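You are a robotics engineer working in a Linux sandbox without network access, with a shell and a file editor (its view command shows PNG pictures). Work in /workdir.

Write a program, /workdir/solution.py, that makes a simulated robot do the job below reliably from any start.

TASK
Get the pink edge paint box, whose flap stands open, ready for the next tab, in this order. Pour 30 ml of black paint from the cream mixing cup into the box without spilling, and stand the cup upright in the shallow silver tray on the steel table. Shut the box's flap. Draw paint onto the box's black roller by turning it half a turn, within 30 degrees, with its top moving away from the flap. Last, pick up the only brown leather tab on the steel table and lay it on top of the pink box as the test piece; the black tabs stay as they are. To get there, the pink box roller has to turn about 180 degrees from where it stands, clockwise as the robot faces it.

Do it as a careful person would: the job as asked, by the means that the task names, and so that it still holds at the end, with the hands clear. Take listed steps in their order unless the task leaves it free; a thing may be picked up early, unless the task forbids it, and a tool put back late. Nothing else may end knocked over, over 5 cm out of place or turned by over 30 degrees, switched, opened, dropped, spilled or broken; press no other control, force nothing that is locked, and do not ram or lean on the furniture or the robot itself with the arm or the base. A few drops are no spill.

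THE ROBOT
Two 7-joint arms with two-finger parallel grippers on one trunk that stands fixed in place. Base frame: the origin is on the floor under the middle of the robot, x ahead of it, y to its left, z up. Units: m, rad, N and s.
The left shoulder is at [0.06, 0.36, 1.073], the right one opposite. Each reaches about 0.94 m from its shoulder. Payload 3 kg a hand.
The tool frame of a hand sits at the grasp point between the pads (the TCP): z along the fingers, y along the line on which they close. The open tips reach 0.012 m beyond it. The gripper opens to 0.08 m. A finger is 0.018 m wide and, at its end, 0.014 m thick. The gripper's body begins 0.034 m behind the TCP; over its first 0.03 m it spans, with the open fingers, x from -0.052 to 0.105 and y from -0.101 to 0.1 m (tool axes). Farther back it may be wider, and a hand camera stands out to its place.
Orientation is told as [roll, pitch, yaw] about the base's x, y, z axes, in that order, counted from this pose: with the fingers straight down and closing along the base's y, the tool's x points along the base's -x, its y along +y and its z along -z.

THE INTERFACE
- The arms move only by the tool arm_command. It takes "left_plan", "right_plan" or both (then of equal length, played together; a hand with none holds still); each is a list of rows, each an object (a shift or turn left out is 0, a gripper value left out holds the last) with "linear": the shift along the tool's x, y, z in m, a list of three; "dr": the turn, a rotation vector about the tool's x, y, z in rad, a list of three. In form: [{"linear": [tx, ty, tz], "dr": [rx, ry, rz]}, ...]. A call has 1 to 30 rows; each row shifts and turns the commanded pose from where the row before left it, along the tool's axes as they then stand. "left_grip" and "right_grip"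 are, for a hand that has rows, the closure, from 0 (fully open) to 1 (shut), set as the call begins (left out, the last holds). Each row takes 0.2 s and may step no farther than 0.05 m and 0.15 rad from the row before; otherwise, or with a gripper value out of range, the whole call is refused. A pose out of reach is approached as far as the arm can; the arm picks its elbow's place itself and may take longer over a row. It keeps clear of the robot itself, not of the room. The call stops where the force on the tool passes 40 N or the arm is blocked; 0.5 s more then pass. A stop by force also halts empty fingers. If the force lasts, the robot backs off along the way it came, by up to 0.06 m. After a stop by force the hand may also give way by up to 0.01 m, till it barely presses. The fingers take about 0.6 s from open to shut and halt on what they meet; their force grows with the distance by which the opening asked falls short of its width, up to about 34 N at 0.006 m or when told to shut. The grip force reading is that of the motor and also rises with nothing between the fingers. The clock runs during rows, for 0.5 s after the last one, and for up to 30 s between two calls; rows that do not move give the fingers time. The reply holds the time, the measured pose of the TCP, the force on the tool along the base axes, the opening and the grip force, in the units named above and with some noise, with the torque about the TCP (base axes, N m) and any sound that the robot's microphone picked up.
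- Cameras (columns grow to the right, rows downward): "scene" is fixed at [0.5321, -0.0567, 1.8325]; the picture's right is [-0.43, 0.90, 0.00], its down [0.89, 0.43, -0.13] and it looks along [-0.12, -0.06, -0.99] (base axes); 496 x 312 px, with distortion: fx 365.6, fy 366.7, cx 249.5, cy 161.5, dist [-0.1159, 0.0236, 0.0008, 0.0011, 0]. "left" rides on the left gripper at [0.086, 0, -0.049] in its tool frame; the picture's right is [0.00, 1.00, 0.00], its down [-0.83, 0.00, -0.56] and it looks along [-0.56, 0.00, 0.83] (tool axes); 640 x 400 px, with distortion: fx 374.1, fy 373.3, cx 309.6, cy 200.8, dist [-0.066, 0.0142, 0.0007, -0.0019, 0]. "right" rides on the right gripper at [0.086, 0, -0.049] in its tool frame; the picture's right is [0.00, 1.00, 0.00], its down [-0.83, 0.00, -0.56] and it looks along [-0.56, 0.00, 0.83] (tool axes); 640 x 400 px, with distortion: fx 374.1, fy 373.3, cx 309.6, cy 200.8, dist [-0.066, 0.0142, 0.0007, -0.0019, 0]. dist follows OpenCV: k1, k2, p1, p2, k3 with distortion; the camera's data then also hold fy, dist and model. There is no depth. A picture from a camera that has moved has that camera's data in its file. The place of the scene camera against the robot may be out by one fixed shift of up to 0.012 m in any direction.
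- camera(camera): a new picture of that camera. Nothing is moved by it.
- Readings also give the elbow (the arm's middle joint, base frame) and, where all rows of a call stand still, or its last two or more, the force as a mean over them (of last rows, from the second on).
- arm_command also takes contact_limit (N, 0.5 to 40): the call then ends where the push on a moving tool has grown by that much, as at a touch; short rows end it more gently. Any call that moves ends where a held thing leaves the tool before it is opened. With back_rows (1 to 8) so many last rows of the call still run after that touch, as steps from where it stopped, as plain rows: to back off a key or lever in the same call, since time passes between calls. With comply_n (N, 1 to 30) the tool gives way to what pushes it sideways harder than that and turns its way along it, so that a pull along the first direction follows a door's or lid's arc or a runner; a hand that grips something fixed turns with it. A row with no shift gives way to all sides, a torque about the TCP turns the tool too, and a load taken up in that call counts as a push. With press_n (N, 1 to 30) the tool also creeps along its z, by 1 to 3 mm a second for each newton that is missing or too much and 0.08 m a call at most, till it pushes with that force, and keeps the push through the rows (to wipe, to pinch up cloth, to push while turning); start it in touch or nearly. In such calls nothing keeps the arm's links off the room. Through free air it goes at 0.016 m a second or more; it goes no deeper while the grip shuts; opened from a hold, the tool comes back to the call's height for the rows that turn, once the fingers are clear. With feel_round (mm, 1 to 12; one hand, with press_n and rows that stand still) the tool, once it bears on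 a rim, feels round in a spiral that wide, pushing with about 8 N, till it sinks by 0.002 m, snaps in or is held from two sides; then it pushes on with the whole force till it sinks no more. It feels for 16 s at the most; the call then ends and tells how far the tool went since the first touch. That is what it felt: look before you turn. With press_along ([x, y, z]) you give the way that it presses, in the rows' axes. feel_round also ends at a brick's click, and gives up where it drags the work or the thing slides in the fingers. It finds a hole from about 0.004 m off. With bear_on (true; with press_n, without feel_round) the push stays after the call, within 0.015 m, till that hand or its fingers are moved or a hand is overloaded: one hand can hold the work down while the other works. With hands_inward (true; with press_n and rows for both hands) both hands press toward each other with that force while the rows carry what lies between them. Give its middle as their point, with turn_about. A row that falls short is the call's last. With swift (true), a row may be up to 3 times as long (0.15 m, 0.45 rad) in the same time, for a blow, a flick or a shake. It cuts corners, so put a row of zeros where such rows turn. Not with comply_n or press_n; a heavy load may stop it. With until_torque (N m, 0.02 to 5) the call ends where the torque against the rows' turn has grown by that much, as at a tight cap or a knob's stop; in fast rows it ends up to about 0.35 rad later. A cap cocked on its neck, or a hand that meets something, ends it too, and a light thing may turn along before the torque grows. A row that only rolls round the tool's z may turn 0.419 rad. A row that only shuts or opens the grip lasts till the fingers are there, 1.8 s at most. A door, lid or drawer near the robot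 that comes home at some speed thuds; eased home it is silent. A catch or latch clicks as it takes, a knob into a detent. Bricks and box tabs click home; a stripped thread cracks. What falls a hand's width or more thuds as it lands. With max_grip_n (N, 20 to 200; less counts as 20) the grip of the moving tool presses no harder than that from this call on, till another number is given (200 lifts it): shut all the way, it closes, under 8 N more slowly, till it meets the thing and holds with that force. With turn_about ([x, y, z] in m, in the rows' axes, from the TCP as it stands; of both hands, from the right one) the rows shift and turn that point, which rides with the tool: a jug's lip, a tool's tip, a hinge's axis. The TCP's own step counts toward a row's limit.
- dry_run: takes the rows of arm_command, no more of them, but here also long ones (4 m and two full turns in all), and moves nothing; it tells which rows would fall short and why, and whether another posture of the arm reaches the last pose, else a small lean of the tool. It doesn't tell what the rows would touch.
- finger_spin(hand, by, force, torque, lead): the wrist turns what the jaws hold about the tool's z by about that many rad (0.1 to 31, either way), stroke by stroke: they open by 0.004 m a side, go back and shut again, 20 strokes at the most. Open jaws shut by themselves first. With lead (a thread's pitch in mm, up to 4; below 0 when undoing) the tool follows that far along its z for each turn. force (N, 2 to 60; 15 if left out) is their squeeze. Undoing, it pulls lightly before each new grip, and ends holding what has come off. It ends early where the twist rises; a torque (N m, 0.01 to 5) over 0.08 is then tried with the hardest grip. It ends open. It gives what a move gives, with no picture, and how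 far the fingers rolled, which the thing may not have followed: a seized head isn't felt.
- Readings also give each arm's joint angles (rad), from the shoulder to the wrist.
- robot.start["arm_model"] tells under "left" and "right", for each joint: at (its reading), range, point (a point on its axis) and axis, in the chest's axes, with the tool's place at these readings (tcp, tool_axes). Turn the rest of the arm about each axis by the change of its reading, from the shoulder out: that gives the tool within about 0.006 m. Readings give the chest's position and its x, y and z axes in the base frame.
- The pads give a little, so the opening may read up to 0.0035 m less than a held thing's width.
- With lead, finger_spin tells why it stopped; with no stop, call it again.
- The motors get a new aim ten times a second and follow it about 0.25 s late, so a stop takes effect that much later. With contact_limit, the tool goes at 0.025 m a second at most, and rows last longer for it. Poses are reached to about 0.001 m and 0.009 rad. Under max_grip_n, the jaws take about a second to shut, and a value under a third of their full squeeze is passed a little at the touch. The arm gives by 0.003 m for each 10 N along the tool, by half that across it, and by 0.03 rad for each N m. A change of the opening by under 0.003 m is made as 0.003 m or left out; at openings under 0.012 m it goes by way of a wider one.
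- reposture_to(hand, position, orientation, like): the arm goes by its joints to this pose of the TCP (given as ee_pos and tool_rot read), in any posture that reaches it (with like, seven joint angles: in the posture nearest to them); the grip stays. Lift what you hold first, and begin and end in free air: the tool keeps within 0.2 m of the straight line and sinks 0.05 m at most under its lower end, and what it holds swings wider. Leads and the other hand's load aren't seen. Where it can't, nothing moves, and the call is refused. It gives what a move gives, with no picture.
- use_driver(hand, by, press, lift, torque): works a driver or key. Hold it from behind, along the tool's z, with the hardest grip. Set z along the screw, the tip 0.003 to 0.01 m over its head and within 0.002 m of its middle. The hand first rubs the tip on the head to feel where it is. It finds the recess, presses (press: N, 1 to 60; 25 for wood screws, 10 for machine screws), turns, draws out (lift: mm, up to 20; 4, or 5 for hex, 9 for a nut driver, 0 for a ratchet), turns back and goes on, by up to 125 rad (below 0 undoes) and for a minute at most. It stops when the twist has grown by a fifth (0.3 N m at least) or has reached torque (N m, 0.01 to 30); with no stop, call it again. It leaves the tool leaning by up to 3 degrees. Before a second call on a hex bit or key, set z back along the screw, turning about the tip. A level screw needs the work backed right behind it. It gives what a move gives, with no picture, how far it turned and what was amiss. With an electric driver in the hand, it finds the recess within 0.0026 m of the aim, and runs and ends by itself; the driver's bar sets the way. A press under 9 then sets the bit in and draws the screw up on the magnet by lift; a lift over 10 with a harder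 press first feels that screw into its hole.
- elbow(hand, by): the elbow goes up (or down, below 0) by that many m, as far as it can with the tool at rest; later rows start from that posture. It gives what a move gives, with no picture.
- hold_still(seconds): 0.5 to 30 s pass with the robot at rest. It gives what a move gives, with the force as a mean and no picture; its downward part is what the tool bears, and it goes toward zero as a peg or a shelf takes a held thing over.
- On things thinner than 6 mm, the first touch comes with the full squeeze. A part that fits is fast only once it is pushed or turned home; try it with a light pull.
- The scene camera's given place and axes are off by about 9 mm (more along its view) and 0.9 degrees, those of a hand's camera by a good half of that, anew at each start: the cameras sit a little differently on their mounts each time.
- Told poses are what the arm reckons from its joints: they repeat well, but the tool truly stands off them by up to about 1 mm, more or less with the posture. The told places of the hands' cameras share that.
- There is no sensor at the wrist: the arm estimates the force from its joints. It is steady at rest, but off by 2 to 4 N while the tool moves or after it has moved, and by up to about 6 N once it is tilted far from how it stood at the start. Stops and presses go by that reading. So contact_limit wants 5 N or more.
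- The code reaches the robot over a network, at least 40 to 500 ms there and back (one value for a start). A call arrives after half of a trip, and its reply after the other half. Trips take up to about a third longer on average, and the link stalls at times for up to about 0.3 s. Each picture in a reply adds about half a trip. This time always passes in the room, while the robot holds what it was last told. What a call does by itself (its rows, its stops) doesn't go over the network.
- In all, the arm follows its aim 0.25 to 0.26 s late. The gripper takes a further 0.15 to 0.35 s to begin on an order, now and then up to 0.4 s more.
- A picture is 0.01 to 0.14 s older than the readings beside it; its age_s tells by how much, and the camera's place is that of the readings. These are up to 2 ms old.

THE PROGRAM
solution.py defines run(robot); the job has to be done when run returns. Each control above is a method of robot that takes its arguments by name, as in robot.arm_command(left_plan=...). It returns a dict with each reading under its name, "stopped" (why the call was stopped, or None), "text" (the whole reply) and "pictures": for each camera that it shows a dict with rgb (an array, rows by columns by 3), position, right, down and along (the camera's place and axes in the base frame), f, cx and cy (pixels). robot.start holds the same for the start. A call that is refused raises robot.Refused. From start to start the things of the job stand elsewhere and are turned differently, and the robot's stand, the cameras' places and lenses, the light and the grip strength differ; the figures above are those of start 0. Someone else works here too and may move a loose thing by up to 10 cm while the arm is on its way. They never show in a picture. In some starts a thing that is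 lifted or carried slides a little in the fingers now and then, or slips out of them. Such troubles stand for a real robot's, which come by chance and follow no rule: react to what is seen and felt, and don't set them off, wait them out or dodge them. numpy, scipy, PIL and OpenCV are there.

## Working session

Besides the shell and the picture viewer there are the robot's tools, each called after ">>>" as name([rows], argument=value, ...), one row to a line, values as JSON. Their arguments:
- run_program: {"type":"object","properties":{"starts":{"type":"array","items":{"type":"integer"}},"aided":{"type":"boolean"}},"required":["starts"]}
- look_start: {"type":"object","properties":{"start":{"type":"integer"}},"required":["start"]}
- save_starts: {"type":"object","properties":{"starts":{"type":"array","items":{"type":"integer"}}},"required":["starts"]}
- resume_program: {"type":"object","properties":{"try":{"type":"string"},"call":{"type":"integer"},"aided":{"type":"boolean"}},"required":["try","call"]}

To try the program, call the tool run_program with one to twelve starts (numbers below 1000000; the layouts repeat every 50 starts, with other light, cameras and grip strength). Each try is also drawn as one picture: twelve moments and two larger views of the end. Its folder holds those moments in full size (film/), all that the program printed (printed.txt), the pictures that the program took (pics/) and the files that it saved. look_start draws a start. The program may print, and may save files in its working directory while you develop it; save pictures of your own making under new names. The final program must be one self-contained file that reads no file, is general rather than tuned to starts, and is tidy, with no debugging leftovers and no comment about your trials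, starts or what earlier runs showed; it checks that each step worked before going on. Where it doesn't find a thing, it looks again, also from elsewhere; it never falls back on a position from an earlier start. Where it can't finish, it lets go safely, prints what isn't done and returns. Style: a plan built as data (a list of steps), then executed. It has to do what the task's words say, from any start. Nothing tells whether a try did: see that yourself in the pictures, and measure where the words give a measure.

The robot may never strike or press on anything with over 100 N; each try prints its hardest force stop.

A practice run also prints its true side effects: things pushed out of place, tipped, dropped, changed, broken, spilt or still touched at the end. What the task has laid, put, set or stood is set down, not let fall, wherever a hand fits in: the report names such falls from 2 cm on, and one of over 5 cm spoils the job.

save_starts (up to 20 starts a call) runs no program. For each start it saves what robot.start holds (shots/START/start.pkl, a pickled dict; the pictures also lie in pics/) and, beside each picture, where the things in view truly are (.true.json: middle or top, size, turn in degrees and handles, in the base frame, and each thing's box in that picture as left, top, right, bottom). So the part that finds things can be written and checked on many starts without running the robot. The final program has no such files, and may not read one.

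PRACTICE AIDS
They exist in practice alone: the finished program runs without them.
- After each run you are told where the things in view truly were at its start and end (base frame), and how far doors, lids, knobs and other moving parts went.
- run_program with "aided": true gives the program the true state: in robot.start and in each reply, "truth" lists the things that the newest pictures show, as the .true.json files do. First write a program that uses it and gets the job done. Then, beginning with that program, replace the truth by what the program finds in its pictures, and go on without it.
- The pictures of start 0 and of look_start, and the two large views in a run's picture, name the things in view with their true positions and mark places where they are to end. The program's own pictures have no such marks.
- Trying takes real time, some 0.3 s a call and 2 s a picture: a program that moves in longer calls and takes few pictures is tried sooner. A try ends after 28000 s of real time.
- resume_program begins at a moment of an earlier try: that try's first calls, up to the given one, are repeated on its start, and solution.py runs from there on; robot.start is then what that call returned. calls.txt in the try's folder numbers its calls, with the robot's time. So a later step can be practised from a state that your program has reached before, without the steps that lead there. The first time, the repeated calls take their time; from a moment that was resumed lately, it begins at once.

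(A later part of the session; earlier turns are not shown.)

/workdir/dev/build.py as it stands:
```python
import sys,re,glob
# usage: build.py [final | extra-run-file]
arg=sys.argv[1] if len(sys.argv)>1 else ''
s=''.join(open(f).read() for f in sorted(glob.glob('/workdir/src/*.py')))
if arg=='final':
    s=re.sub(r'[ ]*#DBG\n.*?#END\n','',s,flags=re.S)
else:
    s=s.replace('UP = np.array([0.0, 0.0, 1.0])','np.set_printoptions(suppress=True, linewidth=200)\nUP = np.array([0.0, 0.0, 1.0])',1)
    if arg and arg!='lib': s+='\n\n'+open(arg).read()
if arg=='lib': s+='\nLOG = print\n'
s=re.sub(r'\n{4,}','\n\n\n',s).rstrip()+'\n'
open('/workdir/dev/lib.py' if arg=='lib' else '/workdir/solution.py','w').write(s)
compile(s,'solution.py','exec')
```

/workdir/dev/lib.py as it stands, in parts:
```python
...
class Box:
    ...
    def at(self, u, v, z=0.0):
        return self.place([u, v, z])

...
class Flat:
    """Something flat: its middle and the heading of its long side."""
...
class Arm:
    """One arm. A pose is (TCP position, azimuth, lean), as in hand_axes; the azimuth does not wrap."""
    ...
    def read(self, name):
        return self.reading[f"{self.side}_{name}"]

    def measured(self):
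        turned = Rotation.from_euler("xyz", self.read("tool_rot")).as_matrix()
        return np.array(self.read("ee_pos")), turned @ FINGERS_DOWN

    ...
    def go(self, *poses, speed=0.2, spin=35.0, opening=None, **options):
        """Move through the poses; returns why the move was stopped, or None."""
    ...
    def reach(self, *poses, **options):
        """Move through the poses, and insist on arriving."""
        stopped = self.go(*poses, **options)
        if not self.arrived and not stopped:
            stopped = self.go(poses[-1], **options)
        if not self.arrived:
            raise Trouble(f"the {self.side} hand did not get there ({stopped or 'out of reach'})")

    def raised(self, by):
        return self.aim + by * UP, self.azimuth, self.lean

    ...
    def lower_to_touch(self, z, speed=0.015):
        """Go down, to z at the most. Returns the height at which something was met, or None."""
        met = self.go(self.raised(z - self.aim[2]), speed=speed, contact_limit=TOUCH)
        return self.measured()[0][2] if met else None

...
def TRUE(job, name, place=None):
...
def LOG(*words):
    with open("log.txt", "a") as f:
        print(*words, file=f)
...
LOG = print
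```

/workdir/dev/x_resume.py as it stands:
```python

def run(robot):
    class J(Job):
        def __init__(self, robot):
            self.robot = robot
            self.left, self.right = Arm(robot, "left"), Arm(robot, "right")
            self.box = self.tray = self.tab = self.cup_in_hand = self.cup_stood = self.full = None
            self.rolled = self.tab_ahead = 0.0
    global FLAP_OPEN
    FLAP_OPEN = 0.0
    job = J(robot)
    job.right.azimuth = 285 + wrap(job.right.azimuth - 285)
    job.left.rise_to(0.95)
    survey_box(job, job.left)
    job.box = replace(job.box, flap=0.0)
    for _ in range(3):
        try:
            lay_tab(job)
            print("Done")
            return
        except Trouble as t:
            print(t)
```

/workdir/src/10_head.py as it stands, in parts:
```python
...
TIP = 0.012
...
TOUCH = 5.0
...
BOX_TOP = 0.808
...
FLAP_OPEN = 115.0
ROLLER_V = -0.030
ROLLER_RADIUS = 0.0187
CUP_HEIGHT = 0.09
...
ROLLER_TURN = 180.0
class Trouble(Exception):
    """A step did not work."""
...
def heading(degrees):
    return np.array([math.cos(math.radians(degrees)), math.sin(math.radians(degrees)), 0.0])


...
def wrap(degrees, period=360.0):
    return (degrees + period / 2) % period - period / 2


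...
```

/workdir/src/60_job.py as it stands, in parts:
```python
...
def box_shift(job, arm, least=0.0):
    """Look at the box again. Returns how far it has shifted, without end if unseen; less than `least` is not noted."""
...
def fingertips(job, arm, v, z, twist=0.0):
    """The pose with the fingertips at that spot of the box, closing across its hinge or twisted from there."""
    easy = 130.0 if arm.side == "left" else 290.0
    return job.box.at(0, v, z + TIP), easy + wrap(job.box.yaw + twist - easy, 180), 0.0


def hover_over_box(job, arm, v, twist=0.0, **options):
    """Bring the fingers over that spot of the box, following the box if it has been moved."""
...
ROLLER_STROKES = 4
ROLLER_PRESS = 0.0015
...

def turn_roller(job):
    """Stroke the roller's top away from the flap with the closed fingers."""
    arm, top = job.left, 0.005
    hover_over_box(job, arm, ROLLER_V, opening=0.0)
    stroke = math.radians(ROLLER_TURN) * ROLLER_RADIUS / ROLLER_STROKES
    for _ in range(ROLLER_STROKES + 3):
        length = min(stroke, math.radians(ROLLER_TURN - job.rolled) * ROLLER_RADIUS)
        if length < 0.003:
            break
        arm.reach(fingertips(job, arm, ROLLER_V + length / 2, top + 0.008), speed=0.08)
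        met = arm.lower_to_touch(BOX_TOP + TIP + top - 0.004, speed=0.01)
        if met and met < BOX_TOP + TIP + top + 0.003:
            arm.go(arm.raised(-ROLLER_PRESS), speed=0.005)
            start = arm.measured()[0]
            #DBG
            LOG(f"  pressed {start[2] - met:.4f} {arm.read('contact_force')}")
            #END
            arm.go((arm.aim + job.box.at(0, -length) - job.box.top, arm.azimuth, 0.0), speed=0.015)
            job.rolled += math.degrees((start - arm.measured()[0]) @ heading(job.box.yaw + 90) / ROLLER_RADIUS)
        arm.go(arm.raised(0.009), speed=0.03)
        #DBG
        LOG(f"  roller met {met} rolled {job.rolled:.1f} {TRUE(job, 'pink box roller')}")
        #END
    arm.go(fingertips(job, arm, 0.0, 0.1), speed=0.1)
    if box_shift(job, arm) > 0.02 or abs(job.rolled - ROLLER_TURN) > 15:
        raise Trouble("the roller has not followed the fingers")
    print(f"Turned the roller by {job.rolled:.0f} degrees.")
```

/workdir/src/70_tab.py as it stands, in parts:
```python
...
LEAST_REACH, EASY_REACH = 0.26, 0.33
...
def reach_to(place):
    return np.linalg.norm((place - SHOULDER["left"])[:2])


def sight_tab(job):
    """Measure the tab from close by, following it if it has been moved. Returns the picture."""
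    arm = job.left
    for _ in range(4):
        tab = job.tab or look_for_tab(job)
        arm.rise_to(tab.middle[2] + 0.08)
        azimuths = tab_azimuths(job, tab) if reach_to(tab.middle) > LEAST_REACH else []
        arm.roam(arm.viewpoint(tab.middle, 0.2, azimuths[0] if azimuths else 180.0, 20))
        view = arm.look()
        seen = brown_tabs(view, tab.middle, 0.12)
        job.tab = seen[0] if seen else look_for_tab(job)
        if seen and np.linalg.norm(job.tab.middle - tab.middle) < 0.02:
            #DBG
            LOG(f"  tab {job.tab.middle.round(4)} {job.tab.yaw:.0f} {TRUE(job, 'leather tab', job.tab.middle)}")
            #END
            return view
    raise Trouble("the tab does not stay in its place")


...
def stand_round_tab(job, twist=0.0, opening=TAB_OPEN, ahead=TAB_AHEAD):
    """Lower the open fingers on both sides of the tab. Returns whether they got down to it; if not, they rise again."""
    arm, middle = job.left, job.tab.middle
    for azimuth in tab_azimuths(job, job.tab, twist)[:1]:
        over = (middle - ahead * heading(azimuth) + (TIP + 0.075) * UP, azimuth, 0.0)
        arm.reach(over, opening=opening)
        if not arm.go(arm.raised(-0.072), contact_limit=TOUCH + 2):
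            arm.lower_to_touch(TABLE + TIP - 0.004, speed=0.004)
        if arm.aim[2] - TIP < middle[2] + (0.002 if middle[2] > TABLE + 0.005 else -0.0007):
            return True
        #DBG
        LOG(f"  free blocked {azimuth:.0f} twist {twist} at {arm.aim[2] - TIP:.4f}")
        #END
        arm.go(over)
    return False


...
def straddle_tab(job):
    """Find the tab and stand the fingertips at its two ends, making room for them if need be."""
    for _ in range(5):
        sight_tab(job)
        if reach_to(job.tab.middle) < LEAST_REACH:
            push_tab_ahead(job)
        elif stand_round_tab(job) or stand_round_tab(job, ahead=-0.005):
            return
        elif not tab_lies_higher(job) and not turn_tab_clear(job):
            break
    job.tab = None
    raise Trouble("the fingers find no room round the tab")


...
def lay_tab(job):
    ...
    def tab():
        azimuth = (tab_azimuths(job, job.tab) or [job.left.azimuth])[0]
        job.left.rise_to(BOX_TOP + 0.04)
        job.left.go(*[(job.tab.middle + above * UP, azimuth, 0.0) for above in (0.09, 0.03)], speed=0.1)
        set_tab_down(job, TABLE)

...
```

```bash
cd /workdir && sed -n '/STEP lay/,$p' runs/065_start432/log.txt | grep -v "  tabs" | cut -c1-190 | sed -n '1,24p;128,175p'
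```

```text
STEP lay the brown tab on the box
l t=174.9 [0.4611 0.161  1.0655] az 170 ln 30.0 err [ 0.7 -1.2  1.5] 0.1 F [0.1, -1.1, 1.0] op 0.0 q [0.07 0.03 0.34 2.   0.11 1.62 0.22] 
l t=177.7 [0.362  0.3247 0.8704] az 118 ln 20.0 err [1.8 1.1 0.5] 0.2 F [0.0, -2.7, -0.9] op 0.0 q [-0.   -0.18  0.22  2.87 -0.35  0.71 -0.58] 
  tab [0.3546 0.3405 0.752 ] -153 
l t=179.9 [0.3563 0.3369 0.839 ] az 117 ln 0.0 err [ 0.8 -0.  -0.2] 0.5 F [-0.1, 0.3, 0.3] op 0.042 q [ 0.44 -0.16 -0.45  3.03 -0.29  0.26 -0.84] 
l t=183.7 [0.3566 0.3369 0.7669] az 117 ln 0.0 err [-0.   0.7 -0.2] 0.2 F [0.5, -0.4, -0.6] op 0.042 q [ 0.18  0.24  0.1   2.92  0.78 -0.03 -1.61] 
l t=186.3 [0.3566 0.3372 0.758 ] az 117 ln 0.0 err [-0.2 -0.1  4.5] 0.1 F [-0.2, -0.6, 0.2] op 0.042 q [ 0.13  0.27  0.15  2.92  0.8  -0.05 -1.63] MISS stopped in row 9 (left hand): the forc
l t=187.3 [0.3564 0.3371 0.7626] az 117 ln 0.0 err [ 0.   0.  -0.1] 0.1 F [-0.4, -0.4, 0.4] op 0.042 q [ 0.13  0.27  0.15  2.92  0.8  -0.05 -1.63] 
l t=188.8 [0.3564 0.3371 0.7626] az 117 ln 0.0 err [-0.4 -0.2 -0.1] 0.2 F [-1.0, -0.5, -0.5] op 0.0252 q [ 0.14  0.27  0.14  2.92  0.79 -0.06 -1.62] MISS stopped in row 1 (left hand): the fo
l t=190.0 [0.356  0.3369 0.7735] az 117 ln 0.1 err [-0.4 -0.1  0.1] 0.2 F [-0.6, 0.2, -1.3] op 0.0351 q [ 0.26  0.21  0.02  2.94  0.75 -0.01 -1.58] 
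  pinch MISSED opening 0.0351 
l t=191.3 [0.3558 0.3369 0.7735] az 117 ln 0.1 err [-0.   0.2 -0. ] 0.1 F [-0.5, 0.0, -1.1] op 0.042 q [ 0.26  0.21  0.02  2.94  0.75 -0.01 -1.58] 
l t=192.9 [0.3558 0.337  0.832 ] az 117 ln 0.1 err [-0.2 -0.1  0.2] 0.2 F [1.7, 0.4, -0.6] op 0.042 q [ 0.56 -0.13 -0.59  3.03 -0.33  0.24 -0.81] 
l t=194.2 [0.3612 0.3271 0.8704] az 117 ln 20.0 err [0.2 0.7 0.1] 0.4 F [0.2, -0.8, 0.0] op 0.042 q [ 0.54 -0.2  -0.36  2.86 -0.5   0.75 -0.49] 
  tab [0.3482 0.338  0.752 ] -156 
l t=196.1 [0.3498 0.3343 0.839 ] az 114 ln 0.0 err [-0.2  0.1 -0.6] 0.2 F [0.4, -1.0, -0.6] op 0.042 q [ 0.76 -0.21 -0.86  3.03 -0.58  0.29 -0.69] 
l t=198.0 [0.3497 0.3344 0.7668] az 114 ln 0.0 err [ 0.5  0.1 45.4] 0.2 F [0.3, -0.4, 0.9] op 0.042 q [ 1.18 -0.04 -1.18  3.04 -0.3   0.13 -0.87] MISS None
l t=213.8 [0.3502 0.3345 0.758 ] az 114 ln -0.1 err [-0.2 -0.3 49.2] 0.2 F [-0.1, -0.3, 1.0] op 0.042 q [ 1.87 -0.04 -1.88  3.03 -0.32  0.1  -0.86] MISS None
  free blocked 114 twist 0.0 at 0.7952
l t=214.9 [0.3498 0.3343 0.839 ] az 114 ln 0.0 err [  0.1  -0.1 -31.2] 0.1 F [0.4, 0.2, 0.7] op 0.042 q [ 1.78 -0.03 -1.78  3.03 -0.3   0.11 -0.87] MISS None
l t=215.8 [0.3462 0.3426 0.839 ] az 114 ln 0.0 err [  4.   -8.2 -30.4] 0.1 F [0.8, -0.2, 0.8] op 0.042 q [ 1.66 -0.04 -1.67  3.03 -0.33  0.11 -0.85] MISS None
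l t=217.4 [0.3462 0.3426 0.839 ] az 114 ln 0.0 err [0.4 0.2 0. ] 0.3 F [0.5, 0.0, -0.6] op 0.042 q [ 0.92 -0.29 -1.12  3.02 -0.81  0.36 -0.56] 
l t=219.3 [0.3463 0.3427 0.767 ] az 114 ln 0.0 err [-0.4  0.8 43.7] 0.6 F [0.1, -1.0, -0.5] op 0.042 q [ 1.3  -0.06 -1.4   3.03 -0.52  0.14 -0.74] MISS None
l t=234.7 [0.3459 0.3435 0.758 ] az 114 ln 0.5 err [ 0.2 -0.7 53.1] 0.1 F [0.5, -1.1, -0.5] op 0.042 q [ 1.3  -0.06 -1.4   3.03 -0.52  0.14 -0.73] MISS None
l t=573.0 [0.3548 0.3215 0.8704] az 116 ln 20.0 err [-0.1  0.1  0.3] 0.2 F [0.0, 0.5, 1.3] op 0.0252 q [ 2.44  0.38 -2.08  2.9   0.12  0.68 -0.92] 
  tab [0.3475 0.3373 0.752 ] -155 
l t=574.7 [0.3492 0.3337 0.839 ] az 115 ln 0.0 err [-0.2  0.7 -0.3] 0.3 F [-0.8, 0.2, 0.3] op 0.042 q [ 2.48  0.23 -2.18  3.03  0.67  0.31 -1.48] 
l t=579.3 [0.3491 0.334  0.7669] az 115 ln 0.0 err [-0.2  0.2  0.3] 0.3 F [0.3, -0.7, -0.1] op 0.042 q [ 1.56  0.6  -1.04  2.83  1.6   0.5  -2.13] 
l t=581.8 [0.349  0.3341 0.758 ] az 115 ln 0.0 err [ 0.3 -0.4  4.3] 0.3 F [0.1, -0.5, -0.1] op 0.042 q [ 1.54  0.61 -1.02  2.82  1.63  0.51 -2.15] MISS stopped in row 8 (left hand): the forc
l t=582.7 [0.3493 0.3337 0.7624] az 115 ln 0.0 err [ 0.   0.  -0.1] 0.1 F [0.3, -0.5, -0.2] op 0.042 q [ 1.54  0.61 -1.02  2.82  1.63  0.51 -2.15] 
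l t=585.2 [0.3493 0.3337 0.7624] az 115 ln 0.0 err [ 0.   0.  -0.1] 0.5 F [0.4, -0.1, -0.3] op 0.0302 q [ 1.54  0.61 -1.02  2.82  1.63  0.51 -2.15] 
l t=586.4 [0.3493 0.3337 0.7733] az 115 ln 0.0 err [-0.9  0.2 -0.4] 0.4 F [1.0, -0.6, -0.6] op 0.0302 q [ 1.58  0.56 -1.07  2.84  1.58  0.49 -2.12] 
  pinch tips 0.7504 lying 0.4 ends [2.3 2.3] opening 0.0302 
l t=588.3 [0.3489 0.3338 0.7631] az 115 ln 0.0 err [0.1 0.6 0.4] 0.2 F [1.0, 0.0, 1.0] op 0.0302 q [ 1.54  0.6  -1.02  2.82  1.62  0.51 -2.14] 
l t=589.6 [0.349  0.334  0.7633] az 115 ln 0.0 err [0.  0.3 0.3] 0.1 F [0.9, -0.1, 1.2] op 0.0423 q [ 1.54  0.6  -1.02  2.82  1.62  0.51 -2.14] 
l t=590.6 [0.3493 0.3337 0.7624] az 115 ln 0.0 err [0.5 0.3 0.1] 0.2 F [0.9, 0.1, 1.1] op 0.0423 q [ 1.53  0.61 -1.01  2.82  1.62  0.51 -2.14] 
l t=592.7 [0.3495 0.3338 0.7624] az 115 ln 0.0 err [0.  0.2 0.2] 0.6 F [1.0, 0.4, 1.1] op 0.0302 q [ 1.54  0.61 -1.01  2.82  1.64  0.5  -2.16] 
l t=593.9 [0.3495 0.3339 0.7735] az 115 ln 0.0 err [-0.9 -0.4 -0.2] 0.1 F [0.3, -0.5, 0.1] op 0.0302 q [ 1.58  0.56 -1.07  2.84  1.56  0.48 -2.1 ] 
  pinch tips 0.7504 lying -0.6 ends [-0.   1.8] opening 0.0302 
l t=595.8 [0.3491 0.3337 0.7631] az 115 ln 0.0 err [ 0.4 -0.2 -0.4] 0.2 F [0.5, 0.0, -0.3] op 0.0302 q [ 1.53  0.6  -1.01  2.82  1.62  0.5  -2.14] 
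l t=597.2 [0.3493 0.3336 0.7629] az 115 ln 0.0 err [ 0.2 -0.2 -0.1] 0.2 F [0.4, -0.2, -0.4] op 0.0423 q [ 1.53  0.6  -1.01  2.82  1.62  0.5  -2.14] 
l t=598.1 [0.3493 0.3337 0.7624] az 115 ln 0.0 err [ 0.1 -0.3  0.4] 0.2 F [0.5, -0.1, -0.1] op 0.0423 q [ 1.53  0.6  -1.01  2.82  1.62  0.5  -2.14] 
l t=600.2 [0.3493 0.3336 0.7626] az 115 ln 0.0 err [-0.  -0.1  0.2] 0.4 F [0.3, 0.0, -0.6] op 0.0302 q [ 1.53  0.6  -1.01  2.82  1.64  0.5  -2.16] 
l t=601.4 [0.3493 0.3335 0.7737] az 115 ln 0.0 err [-0.   0.2 -0.7] 0.4 F [-0.4, 0.6, -0.8] op 0.0302 q [ 1.57  0.55 -1.06  2.84  1.57  0.48 -2.12] 
  pinch tips 0.7504 lying -1.0 ends [2.5 2.8] opening 0.0302 
  box again [ 0.359  -0.1952  0.808 ] -3.9 fit 0.90 
l t=605.9 [ 0.3628 -0.1725  0.832 ] az 85 ln 0.0 err [-1.8 -0.4 -1. ] 0.2 F [0.3, 0.8, 0.9] op 0.0302 q [ 1.96  0.88 -0.98  1.92  0.95  0.9  -1.18] 
  carried 
l t=607.2 [ 0.3628 -0.1725  0.825 ] az 85 ln 0.0 err [-0.4  0.5 -0.9] 0.2 F [-0.2, -0.3, 0.5] op 0.0302 q [ 1.94  0.89 -0.96  1.91  0.96  0.89 -1.18] 
l t=610.0 [ 0.3626 -0.1723  0.815 ] az 85 ln 0.0 err [-0.2 -0.2  5.2] 0.2 F [0.3, -0.1, 0.7] op 0.0302 q [ 1.94  0.9  -0.96  1.91  0.96  0.88 -1.18] MISS stopped in row 10 (left hand): the f
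  laying at [ 0.3624 -0.1725  0.8202] opening 0.0302
l t=610.9 [ 0.3624 -0.1725  0.8207] az 85 ln -0.0 err [-0.9  0.4 -0.2] 0.1 F [0.4, 0.0, 0.8] op 0.0302 q [ 1.94  0.89 -0.96  1.91  0.96  0.88 -1.18] 
l t=612.6 [ 0.362  -0.1723  0.8206] az 85 ln -0.0 err [-0.4  0.2 -0. ] 0.3 F [0.2, -0.5, 1.3] op 0.0423 q [ 1.93  0.89 -0.95  1.9   0.96  0.89 -1.18] 
l t=613.8 [ 0.3619 -0.1722  0.8356] az 85 ln -0.0 err [-0.4 -0.5 -0. ] 0.3 F [0.0, 1.3, -0.1] op 0.0423 q [ 1.95  0.87 -0.97  1.91  0.93  0.91 -1.17] 
l t=615.4 [ 0.3611 -0.1924  0.9   ] az 85 ln 0.0 err [0.3 0.1 0.6] 0.3 F [-0.8, -0.2, -1.1] op 0.0423 q [ 2.    0.8  -1.07  1.86  0.84  1.01 -1.08] 
  laid 
l t=616.9 [ 0.3612 -0.1924  0.95  ] az 85 ln 0.0 err [-0.   0.6 -0.4] 0.3 F [1.3, -0.5, -0.4] op 0.0423 q [ 2.05  0.74 -1.15  1.84  0.77  1.08 -1.05] 
l t=620.4 [0.45 0.33 1.12] az 85 ln 0.0 err [-0.4  0.1  0.8] 0.3 F [0.2, -0.1, 0.3] op 0.0423 q [ 2.36  0.7  -2.44  2.43  0.46  1.32 -1.98] 
```

```bash
cd /workdir && python - <<'E'
import glob,re,numpy as np
rows=[]
for f in sorted(glob.glob('runs/0[3-6]*/log.txt')):
    t=open(f).read()
    for m in re.finditer(r'pressed (\S+) (\[.*?\])\n(.*)\n.*\n  roller met (\S+)',t):
        e=re.search(r'err \[(.*?)\]',m.group(3))
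        rows.append((float(m.group(1)),float(m.group(4)),float(e.group(1).split()[2]),f))
a=np.array([r[:3] for r in rows]); print(len(a))
print('pressed',np.unique(a[:,0],return_counts=True))
print('met',np.unique(a[:,1].round(4),return_counts=True))
for r in rows:
    if r[0]<-0.0006 or r[1]>0.8262 or r[2]<0.05: print(r)
E
```

```text
458
pressed (array([-0.0013, -0.0007, -0.0006, -0.0005, -0.0004, -0.0003, -0.0002,
       -0.0001,  0.    ,  0.0001,  0.0002]), array([  1,   2,   5,  20,  37, 130, 155,  84,  16,   6,   2]))
met (array([0.8239, 0.824 , 0.8241, 0.8242, 0.8244, 0.8245, 0.8246, 0.8247,
       0.8248, 0.8249, 0.825 , 0.8251, 0.8252, 0.8253, 0.8254, 0.8255,
       0.8256, 0.8257, 0.8258, 0.8259, 0.8261, 0.8275]), array([ 1,  6,  3,  6,  6, 11,  9, 18, 14, 28, 66, 71, 72, 55, 46, 14,  8,
       11,  4,  7,  1,  1]))
(-0.0007, 0.8255, 0.8, 'runs/055_start206/log.txt')
(-0.0007, 0.8255, 0.9, 'runs/062_start424/log.txt')
(-0.0013, 0.8275, -0.4, 'runs/065_start443/log.txt')
```

```bash
cd /workdir && python - <<'E'
import glob,re,numpy as np
rows=[]
for f in sorted(glob.glob('runs/0[3-6]*/log.txt')):
    L=open(f).read().split('\n')
    for i,l in enumerate(L):
        m=re.match(r'  tab \[(.*?)\] (\S+)',l)
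        if m:
            p=np.array(m.group(1).split(),float); r=np.hypot(p[0]-.06,p[1]-.36)
            if r<0.335 and r>0.26:
                nxt=L[i+1:i+4]
                qs=[re.search(r' q \[(.*?)\]',x) for x in nxt]
                q=[np.array(x.group(1).split(),float) for x in qs if x]
                az=re.search(r'az (\S+)',nxt[0])
                rows.append((round(r,3),any('MISS None' in x for x in nxt),f[5:-8],az and az.group(1),q[-1] if q else None))
seen=set()
for r in sorted(rows,key=lambda r:r[0]):
    k=(r[2],r[1],round(r[0],2))
    if k in seen: continue
    seen.add(k); print(*r)
E
```

```text
0.264 False 059_start33 92 [-1.26 -0.61  2.1   2.88  1.71  0.53 -2.33]
0.265 False 030_start39 173 [-1.49 -0.87  2.    2.88  1.76  0.78 -1.26]
0.265 False 033_start39 173 [-1.88 -0.47  2.26  2.86  1.67  0.35 -1.37]
0.265 False 055_start239 173 [-1.83 -0.5   2.21  2.87  1.66  0.39 -1.35]
0.265 False 059_start39 174 [-1.89 -0.47  2.26  2.86  1.65  0.36 -1.34]
0.265 False 065_start439 173 [-1.91 -0.46  2.27  2.86  1.65  0.35 -1.35]
0.266 False 033_start39 172 [-2.   -0.42  2.34  2.86  1.63  0.3  -1.39]
0.267 False 049_start118 None None
0.27 False 059_start33 96 [-1.24 -0.66  2.08  2.87  1.7   0.57 -2.26]
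0.272 True 032_start18 180 [-2.16  0.33  1.99  3.03 -0.85  0.4   0.68]
0.272 False 050_start118 None None
0.272 False 059_start44 22 [-1.53 -0.41  2.36  2.86  1.63  0.28 -3.52]
0.275 False 059_start44 23 [-1.   -0.87  1.99  2.88  1.75  0.79 -3.38]
0.277 False 031_start40 95 [-1.11 -0.79  2.02  2.85  1.71  0.71 -2.18]
0.277 False 065_start440 95 [-1.08 -0.83  2.    2.86  1.72  0.75 -2.17]
0.278 False 059_start40 96 [-1.04 -0.89  1.99  2.86  1.74  0.81 -2.14]
0.28 False 059_start33 57 [-1.28 -0.64  2.09  2.85  1.67  0.55 -2.92]
0.281 False 058_start318 179 [-1.42 -0.79  2.02  2.84  1.71  0.7  -1.01]
0.282 False 043_start94 190 [-1.26 -0.64  2.1   2.83  1.65  0.54 -0.54]
0.282 False 050_start168 None None
0.284 False 053_start118 180 [-1.5  -0.7   2.06  2.83  1.67  0.61 -1.01]
0.285 False 033_start18 180 [-1.5  -0.71  2.06  2.83  1.67  0.62 -1.02]
0.285 False 051_start118 None None
0.285 False 053_start168 179 [-1.48 -0.74  2.05  2.83  1.67  0.65 -1.02]
0.285 False 058_start218 182 [-1.52 -0.69  2.07  2.83  1.66  0.6  -0.98]
0.286 False 052_start168 175 [-1.41 -0.82  2.01  2.83  1.7   0.73 -1.07]
0.286 False 052_start18 174 [-1.44 -0.8   2.02  2.82  1.69  0.71 -1.1 ]
0.286 False 053_start18 176 [-1.49 -0.72  2.06  2.83  1.67  0.62 -1.08]
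0.286 False 058_start368 180 [-1.54 -0.66  2.09  2.82  1.66  0.57 -1.02]
0.286 False 059_start33 41 [-1.44 -0.51  2.22  2.83  1.61  0.4  -3.2 ]
0.288 False 051_start18 None None
0.288 False 065_start432 115 [ 1.54  0.61 -1.02  2.82  1.63  0.51 -2.15]
0.288 False 065_start433 181 [-1.35 -0.66  2.09  2.82  1.64  0.56 -0.78]
0.289 False 041_start83 182 [-1.36 -0.65  2.1   2.82  1.64  0.55 -0.77]
0.289 True 065_start432 114 [ 1.87 -0.04 -1.88  3.03 -0.32  0.1  -0.86]
0.29 False 058_start268 180 [-1.54 -0.68  2.08  2.81  1.65  0.58 -1.  ]
0.291 False 051_start168 None None
0.295 False 031_start32 117 [-1.51 -0.76  2.04  2.81  1.66  0.67 -2.11]
0.295 False 059_start32 117 [-0.09  0.28 -0.09  2.88 -1.03 -0.02 -0.24]
0.295 False 065_start432 117 [ 0.13  0.27  0.15  2.92  0.8  -0.05 -1.63]
0.299 False 059_start49 100 [ 0.11  0.26 -0.09  2.96 -0.32 -0.07 -1.05]
0.3 False 031_start6 20 [ 0.71  0.26 -0.15  2.92 -0.78 -0.05 -1.46]
0.302 False 042_start1 None None
0.307 False 063_start27 80 [-0.27  0.3   0.16  2.83 -1.15  0.05 -0.71]
0.308 False 038_start51 186 [ 0.36  0.27 -0.08  2.89 -0.69 -0.03  1.08]
0.308 False 042_start1 None [-0.26 -0.13  0.62  2.77  0.36  0.82  0.27]
0.308 False 055_start201 186 [ 0.37  0.27 -0.07  2.9  -0.6  -0.04  1.  ]
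0.31 False 037_start6 17 [ 0.79  0.25  0.03  2.94  0.09 -0.05 -2.11]
0.31 False 059_start49 96 [-0.13  0.28  0.01  2.86 -0.92  0.01 -0.67]
0.311 False 031_start6 16 [ 0.79  0.26 -0.09  2.93 -0.39 -0.05 -1.77]
0.311 False 032_start6 17 [ 0.8   0.25 -0.04  2.94 -0.13 -0.05 -1.96]
0.311 False 033_start6 17 [ 0.77  0.25 -0.05  2.94 -0.3  -0.05 -1.83]
0.311 False 035_start6 17 [ 0.8   0.25  0.01  2.94  0.06 -0.05 -2.1 ]
0.312 False 055_start206 17 [ 0.73  0.25 -0.04  2.92 -0.41 -0.04 -1.75]
0.314 False 041_start81 72 [ 0.27  0.26  0.01  2.92  0.14 -0.04 -1.74]
0.315 False 031_start5 177 [ 0.21  0.27 -0.04  2.9  -0.43 -0.03  0.54]
0.315 False 063_start31 71 [ 0.22  0.26 -0.04  2.92 -0.18 -0.04 -1.52]
0.316 False 061_start405 177 [ 0.2   0.27 -0.04  2.89 -0.46 -0.02  0.57]
0.316 False 062_start431 72 [ 0.25  0.26  0.02  2.92  0.1  -0.04 -1.73]
0.324 False 031_start8 59 [ 0.53  0.28 -0.04  2.88 -0.37 -0.02 -1.24]
0.326 False 060_start518 180 [-0.12  0.29  0.03  2.84 -0.69  0.02  0.6 ]
0.326 False 061_start468 184 [-0.22  0.3   0.09  2.82 -0.8   0.04  0.75]
0.327 False 061_start408 60 [ 0.55  0.26 -0.    2.89 -0.16 -0.01 -1.39]
0.329 False 055_start200 195 [-0.08  0.28 -0.02  2.87 -0.22 -0.    0.39]
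0.329 False 060_start568 176 [-0.07  0.29  0.02  2.85 -0.54  0.01  0.41]
0.33 False 062_start427 158 [ 0.02  0.29  0.01  2.85 -0.45  0.    0.09]
0.33 False 063_start27 106 [-0.42  0.34  0.35  2.77 -1.12  0.13 -0.27]
0.331 False 060_start418 181 [-0.16  0.3   0.07  2.83 -0.68  0.03  0.61]
0.331 False 061_start568 180 [-0.08  0.29  0.03  2.84 -0.5   0.01  0.45]
0.332 False 060_start468 175 [-0.2   0.3   0.09  2.81 -0.76  0.04  0.57]
0.333 False 038_start50 196 [-0.1   0.28  0.    2.86 -0.27  0.    0.45]
0.334 False 034_start3 179 [-0.23  0.33  0.29  2.77 -1.02  0.11  1.05]
0.335 False 031_start12 46 [ 0.32  0.28 -0.01  2.87 -0.05 -0.   -1.97]
0.335 False 034_start3 184 [-0.05  0.31  0.15  2.79 -0.85  0.06  1.02]
0.335 False 036_start3 186 [ 0.1   0.29  0.06  2.83 -0.63  0.02  0.89]
0.335 False 055_start203 95 [ 0.26  0.28  0.    2.86 -0.22  0.   -0.99]
0.335 False 061_start412 46 [ 0.34  0.28  0.    2.87  0.05 -0.01 -2.05]
0.335 False 062_start427 107 [ 0.11  0.28  0.    2.86 -0.28  0.01 -0.89]
0.335 False 063_start27 107 [ 0.11  0.29 -0.    2.85 -0.31  0.   -0.86]
```

```bash
cd /workdir && python - <<'E'
def edit(p,*pairs):
    s=open(p).read()
    for a,b in pairs:
        assert s.count(a)==1,(a,s.count(a)); s=s.replace(a,b)
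    open(p,'w').write(s)
s=open('src/60_job.py').read()
i=s.index('def turn_roller(job):'); 
new='''def bear_on_roller(job, v):
    """Press the closed fingers lightly on the roller. Returns whether they met it, and it keeps them from sinking."""
    arm = job.left
    arm.reach(fingertips(job, arm, v, ROLLER_TOP + 0.008), speed=0.08)
    met = arm.lower_to_touch(BOX_TOP + TIP + ROLLER_TOP - 0.004, speed=0.01)
    if not met or met > BOX_TOP + TIP + ROLLER_TOP + 0.003:
        return False
    arm.go(arm.raised(-ROLLER_PRESS), speed=0.005)
    #DBG
    LOG(f"  pressed {arm.measured()[0][2] - met:.4f} {arm.read('contact_force')} met {met}")
    #END
    return met - arm.measured()[0][2] < 0.6 * ROLLER_PRESS


def turn_roller(job):
    """Stroke the roller's top away from the flap with the closed fingers."""
    arm = job.left
    hover_over_box(job, arm, ROLLER_V, opening=0.0)
    stroke = math.radians(ROLLER_TURN) * ROLLER_RADIUS / ROLLER_STROKES
    for _ in range(ROLLER_STROKES + 3):
        length = min(stroke, math.radians(ROLLER_TURN - job.rolled) * ROLLER_RADIUS)
        if length < 0.003:
            break
        if bear_on_roller(job, ROLLER_V + length / 2):
            start = arm.measured()[0]
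            arm.go((arm.aim + job.box.at(0, -length) - job.box.top, arm.azimuth, 0.0), speed=0.015)
            job.rolled += math.degrees((start - arm.measured()[0]) @ heading(job.box.yaw + 90) / ROLLER_RADIUS)
        arm.go(arm.raised(0.009), speed=0.03)
        #DBG
        LOG(f"  roller rolled {job.rolled:.1f} {TRUE(job, 'pink box roller')}")
        #END
    arm.go(fingertips(job, arm, 0.0, 0.1), speed=0.1)
    if box_shift(job, arm) > 0.02 or abs(job.rolled - ROLLER_TURN) > 15:
        raise Trouble("the roller has not followed the fingers")
    print(f"Turned the roller by {job.rolled:.0f} degrees.")


'''
open('src/60_job.py','w').write(s[:i]+new)
edit('src/60_job.py',("        self.rolled = self.tab_ahead = 0.0\n","        self.rolled = self.tab_ahead = 0.0\n        self.least_reach = LEAST_REACH\n"))
edit('src/10_head.py',("ROLLER_V = -0.030\n","ROLLER_V, ROLLER_TOP = -0.030, 0.005\n"))
edit('src/70_tab.py',
 ("if reach_to(tab.middle) > LEAST_REACH else []","if reach_to(tab.middle) > job.least_reach else []"),
 ("if reach_to(job.tab.middle) < LEAST_REACH:","if reach_to(job.tab.middle) < job.least_reach:"),
 ('''        if not arm.go(arm.raised(-0.072), contact_limit=TOUCH + 2):
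            arm.lower_to_touch''','''        if not arm.go(arm.raised(-0.072), contact_limit=TOUCH + 2):
            if not arm.arrived:
                job.least_reach = EASY_REACH - 0.015
                raise Trouble("the arm does not fold far enough to get down to the tab")
            arm.lower_to_touch'''))
E
sed -i 's/self.rolled = self.tab_ahead = 0.0/self.rolled = self.tab_ahead = 0.0; self.least_reach = LEAST_REACH/' dev/x_resume.py
python - <<'E'
import glob,re
# how often did the first descent end short with no stop, in earlier logs
n=k=0
for f in sorted(glob.glob('/workdir/runs/0[4-6]*/log.txt')):
    L=open(f).read().split('\n')
    for l in L:
        m=re.match(r'l t=\S+ \[\s*\S+\s+\S+\s+(0\.76[67]\d*)\s*\]',l)
        if m:
            n+=1
            if 'MISS None' in l and '432' not in f: k+=1; print(f,l[:150])
print(n,k)
E
grep -n -E "^(1[5-9][0-9]) " runs/065_start432/calls.txt | awk '$2>190 && $2<200' ; awk '$2>186 && $2<200' runs/065_start432/calls.txt
```

```text
447 0
102 186.3 s arm_command
103 187.3 s arm_command
104 187.5 s camera
105 188.8 s arm_command
106 190.0 s arm_command
107 191.3 s arm_command
108 192.9 s arm_command
109 194.2 s arm_command
110 194.5 s camera
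111 196.1 s arm_command
112 198.0 s arm_command
```

```bash
cd /workdir && grep -n "class Box" -A12 src/30_box.py; grep "  box \[" runs/065_start432/log.txt; grep "^r t" runs/065_start432/log.txt | tail -1 | cut -c1-100
```

```text
16:class Box:
17-    top: np.ndarray
18-    yaw: float
19-    flap: float = FLAP_OPEN
20-
21-    def place(self, points):
22-        return self.top + np.asarray(points) @ turn(UP * math.radians(self.yaw)).T
23-
24-    def at(self, u, v, z=0.0):
25-        return self.place([u, v, z])
26-
27-    def blocks(self):
28-        return self.place(BOX_BODY + [BOX_FLAP @ turn([math.radians(self.flap), 0, 0]).T + HINGE])
  box [ 0.3604 -0.1951  0.808 ] -4.8 mount [ 1.4 -4.6 -8.5  1.9 -6.4 -2.7] fit 0.89 
  box [ 0.3601 -0.1937  0.808 ] -4.2 mount [ 7.  -0.7 -0.4 -6.4 -0.5 -3.4] fit 0.93 
r t=125.3 [ 0.4431 -0.5035  1.1422] az 285 ln -15.0 err [-0.2  1.3 -0.7] 0.2 F [0.1, -0.3, -0.1] op 
```

```bash
cd /workdir && cat > dev/x_resume2.py <<'E'

def run(robot):
    class J(Job):
        def __init__(self, robot):
            self.robot = robot
            self.left, self.right = Arm(robot, "left"), Arm(robot, "right")
            self.box = self.tray = self.tab = self.cup_in_hand = self.cup_stood = self.full = None
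            self.rolled = self.tab_ahead = 0.0; self.least_reach = LEAST_REACH
    job = J(robot)
    job.right.azimuth = 285 + wrap(job.right.azimuth - 285)
    job.box = Box(np.array([0.3604, -0.1951, 0.808]), -4.8, 0.0)
    job.left.mount = np.array([1.4, -4.6, -8.5, 1.9, -6.4, -2.7]) / 1000
    job.right.mount = np.array([7., -0.7, -0.4, -6.4, -0.5, -3.4]) / 1000
    job.tab = Flat(np.array([0.3482, 0.338, 0.752]), -156)
    try:
        print(stand_round_tab(job))
    except Trouble as t:
        print(t)
    for _ in range(3):
        try:
            lay_tab(job)
            print("Done")
            return
        except Trouble as t:
            print(t)
E
python dev/build.py dev/x_resume2.py
```

```text
(no output)
```

>>> resume_program(try="065_start432", call=111)

```text
start 432: the program ran to its end; ended at 271 s after 38 calls; force stops 1, the hardest at 40 N; side effects: none; picture: runs/066_start432/film.png
truly, at the start (base frame, m): mixing cup middle [0.559, -0.265, 0.795], turned 38.0 degrees; edge paint box middle [0.36, -0.194, 0.788], turned -95.0 degrees; drying tray middle [0.801, -0.234, 0.758], turned 0.0 degrees; pink paint box flap middle [0.36, -0.195, 0.838], turned to 115.0 degrees (shut 0.0, open 115.0); pink box roller middle [0.358, -0.224, 0.794], turned to 0.0 degrees (shut 0.0, open 360.0); leather tab middle [0.354, 0.34, 0.751], turned 28.0 degrees; leather tab middle [0.447, 0.014, 0.753], turned -79.0 degrees; leather tab middle [0.478, -0.017, 0.761], turned 74.0 degrees; leather tab middle [0.439, 0.028, 0.751], turned -40.0 degrees; leather tab middle [0.462, -0.042, 0.761], turned -64.0 degrees; leather tab middle [0.37, 0.003, 0.751], turned -68.0 degrees; leather tab middle [0.441, -0.044, 0.758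], turned 54.0 degrees; leather tab middle [0.47, 0.025, 0.752], turned 75.0 degrees; leather tab middle [0.485, -0.04, 0.763], turned 6.0 degrees; leather tab middle [0.482, 0.03, 0.754], turned 33.0 degrees; leather tab middle [0.465, 0.002, 0.751], turned -96.0 degrees
truly, at the end (base frame, m): mixing cup middle [0.78, -0.248, 0.797], turned 49.0 degrees; edge paint box middle [0.361, -0.194, 0.788], turned -95.0 degrees; drying tray middle [0.801, -0.234, 0.758], turned -1.0 degrees; pink paint box flap middle [0.364, -0.153, 0.807], turned to -0.0 degrees (shut 0.0, open 115.0); pink box roller middle [0.358, -0.224, 0.794], turned to 188.3 degrees (shut 0.0, open 360.0); leather tab middle [0.364, -0.168, 0.809], turned 175.0 degrees; wiping rag middle [0.436, 0.143, 0.76], its own corners [[0.357, 0.187, 0.759], [0.362, 0.091, 0.762], [0.51, 0.07, 0.757], [0.502, 0.163, 0.76]], 39% lying open
truly, parts that move: pink paint box flap turns from 0 (shut) to 115 (open) degrees: 115 at the start, -0 to 115 on the way, -0 at the end; pink box roller turns from 0 (shut) to 360 (open) degrees: 0 at the start, 0 to 189.4 on the way, 188.3 at the end
the arm does not fold far enough to get down to the tab
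Done
```

```bash
cd /workdir && grep -E "MISS|free|pinch|  tab " runs/066_start432/log.txt | sed -E 's/ q \[[^]]*\]//' | cut -c1-130 | head; python dev/build.py final && cp solution.py dev/final_b.py && wc -l solution.py && awk 'length>120{print FILENAME": "FNR}' solution.py; grep -n -i -E "DBG|LOG\(|truth|TRUE\(|open\(|trial|start [0-9]" solution.py; python -m pyflakes solution.py 2>&1 | head; python - <<'E'
import ast,re
s=open('/workdir/solution.py').read(); t=ast.parse(s)
names=set()
for n in t.body:
    if isinstance(n,(ast.FunctionDef,ast.ClassDef)):
        names.add(n.name)
        if isinstance(n,ast.ClassDef): names|={m.name for m in n.body if isinstance(m,ast.FunctionDef) and not m.name.startswith('__')}
    elif isinstance(n,ast.Assign):
        for x in ast.walk(n.targets[0]):
            if isinstance(x,ast.Name): names.add(x.id)
    elif isinstance(n,(ast.Import,ast.ImportFrom)): names|={a.asname or a.name for a in n.names}
print([n for n in names if len(re.findall(r'\b'+n+r'\b',s))<2])
E
grep -n "^ *#" solution.py
```

```text
l t=199.1 [0.3499 0.3343 0.7672] az 114 ln 0.0 err [ 0.3 -0.3 43.8] 0.5 F [-0.3, -0.2, 0.1] op 0.042 MISS None
  tab [0.3476 0.3368 0.752 ] -153 
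r t=218.6 [0.3175 0.3367 0.7582] az 360 ln 0.0 err [0.3 0.3 4.4] 0.1 F [-1.1, -0.9, -0.1] op 0.0041 MISS stopped in row 10 (right 
  free pushed 
  tab [0.3942 0.3425 0.752 ] 58 
l t=247.7 [0.3973 0.3406 0.758 ] az 148 ln 0.0 err [-0.2 -0.3  4.4] 0.2 F [1.0, -0.7, 1.7] op 0.042 MISS stopped in row 10 (left h
  pinch tips 0.7505 lying -0.2 ends [3.2 3.2] opening 0.0302 
l t=260.6 [ 0.363  -0.1719  0.815 ] az 85 ln 0.0 err [ 1.1 -0.7  5.6] 0.2 F [0.7, -0.1, -0.1] op 0.0302 MISS stopped in row 8 (lef
1321 solution.py
173:    logs = np.log(gaussian_filter(colours, (0.8, 0.8, 0)) + 20)
272:    trials = [centred(view, Box(place, yaw, flap), middle) for yaw in np.arange(-180.0, 180.0, 4.0)]
273:    box = max(trials, key=lambda trial: box_overlap(view, trial, pink))
304:        trial = replace(box, top=np.array([x[0], x[1], box.top[2]]), yaw=x[2])
307:        return trial
313:        trial = unpack(x)
314:        errors = [hull_middle(view.project(trial.blocks())) - middle for view, middle in zip(views, middles)]
328:        trial = unpack(x)
329:        edges = [box_edges(view, trial, reach) for view in views]
436:        return np.median(np.log(outside.min(1) + 20) - np.log(inside.min(1) + 20))
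python3.13: No module named pyflakes
[]
14:# The robot. Lengths are in m and named angles in degrees.
26:# The sizes of the things. On the box, u runs along the hinge and v from the roller to the fill opening.
43:# The job.
73:# ---------------------------------------------------------------- pictures
194:# ---------------------------------------------------------------- the paint box
339:# ---------------------------------------------------------------- the cup
399:    # The paint mirrors the lamps, but ends in a dark ring: brightness with something darker beyond it is no edge.
415:        # The paint's near and far edges are blurred by reflections, so only its width tells its depth.
458:# ---------------------------------------------------------------- the tray and the tab
515:# ---------------------------------------------------------------- arms
641:# ---------------------------------------------------------------- finding things
646:# Views of the box, as (distance, azimuth, lean, aside), that together also tell how the camera sits on the hand.
746:# ---------------------------------------------------------------- the cup and the paint
748:# The paint clings to the lip, so the cup has to tilt this much farther than its shape alone would ask.
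750:# The last ml are poured in timed dips: how far past the onset, what a dip gives, and what each row of rest adds.
987:# ---------------------------------------------------------------- the flap and the roller
989:# The closed fingers' way, as (v, z) of their tips, from behind the open flap to just over the shut one.
1047:# ---------------------------------------------------------------- the tab
1294:# ---------------------------------------------------------------- the plan
```

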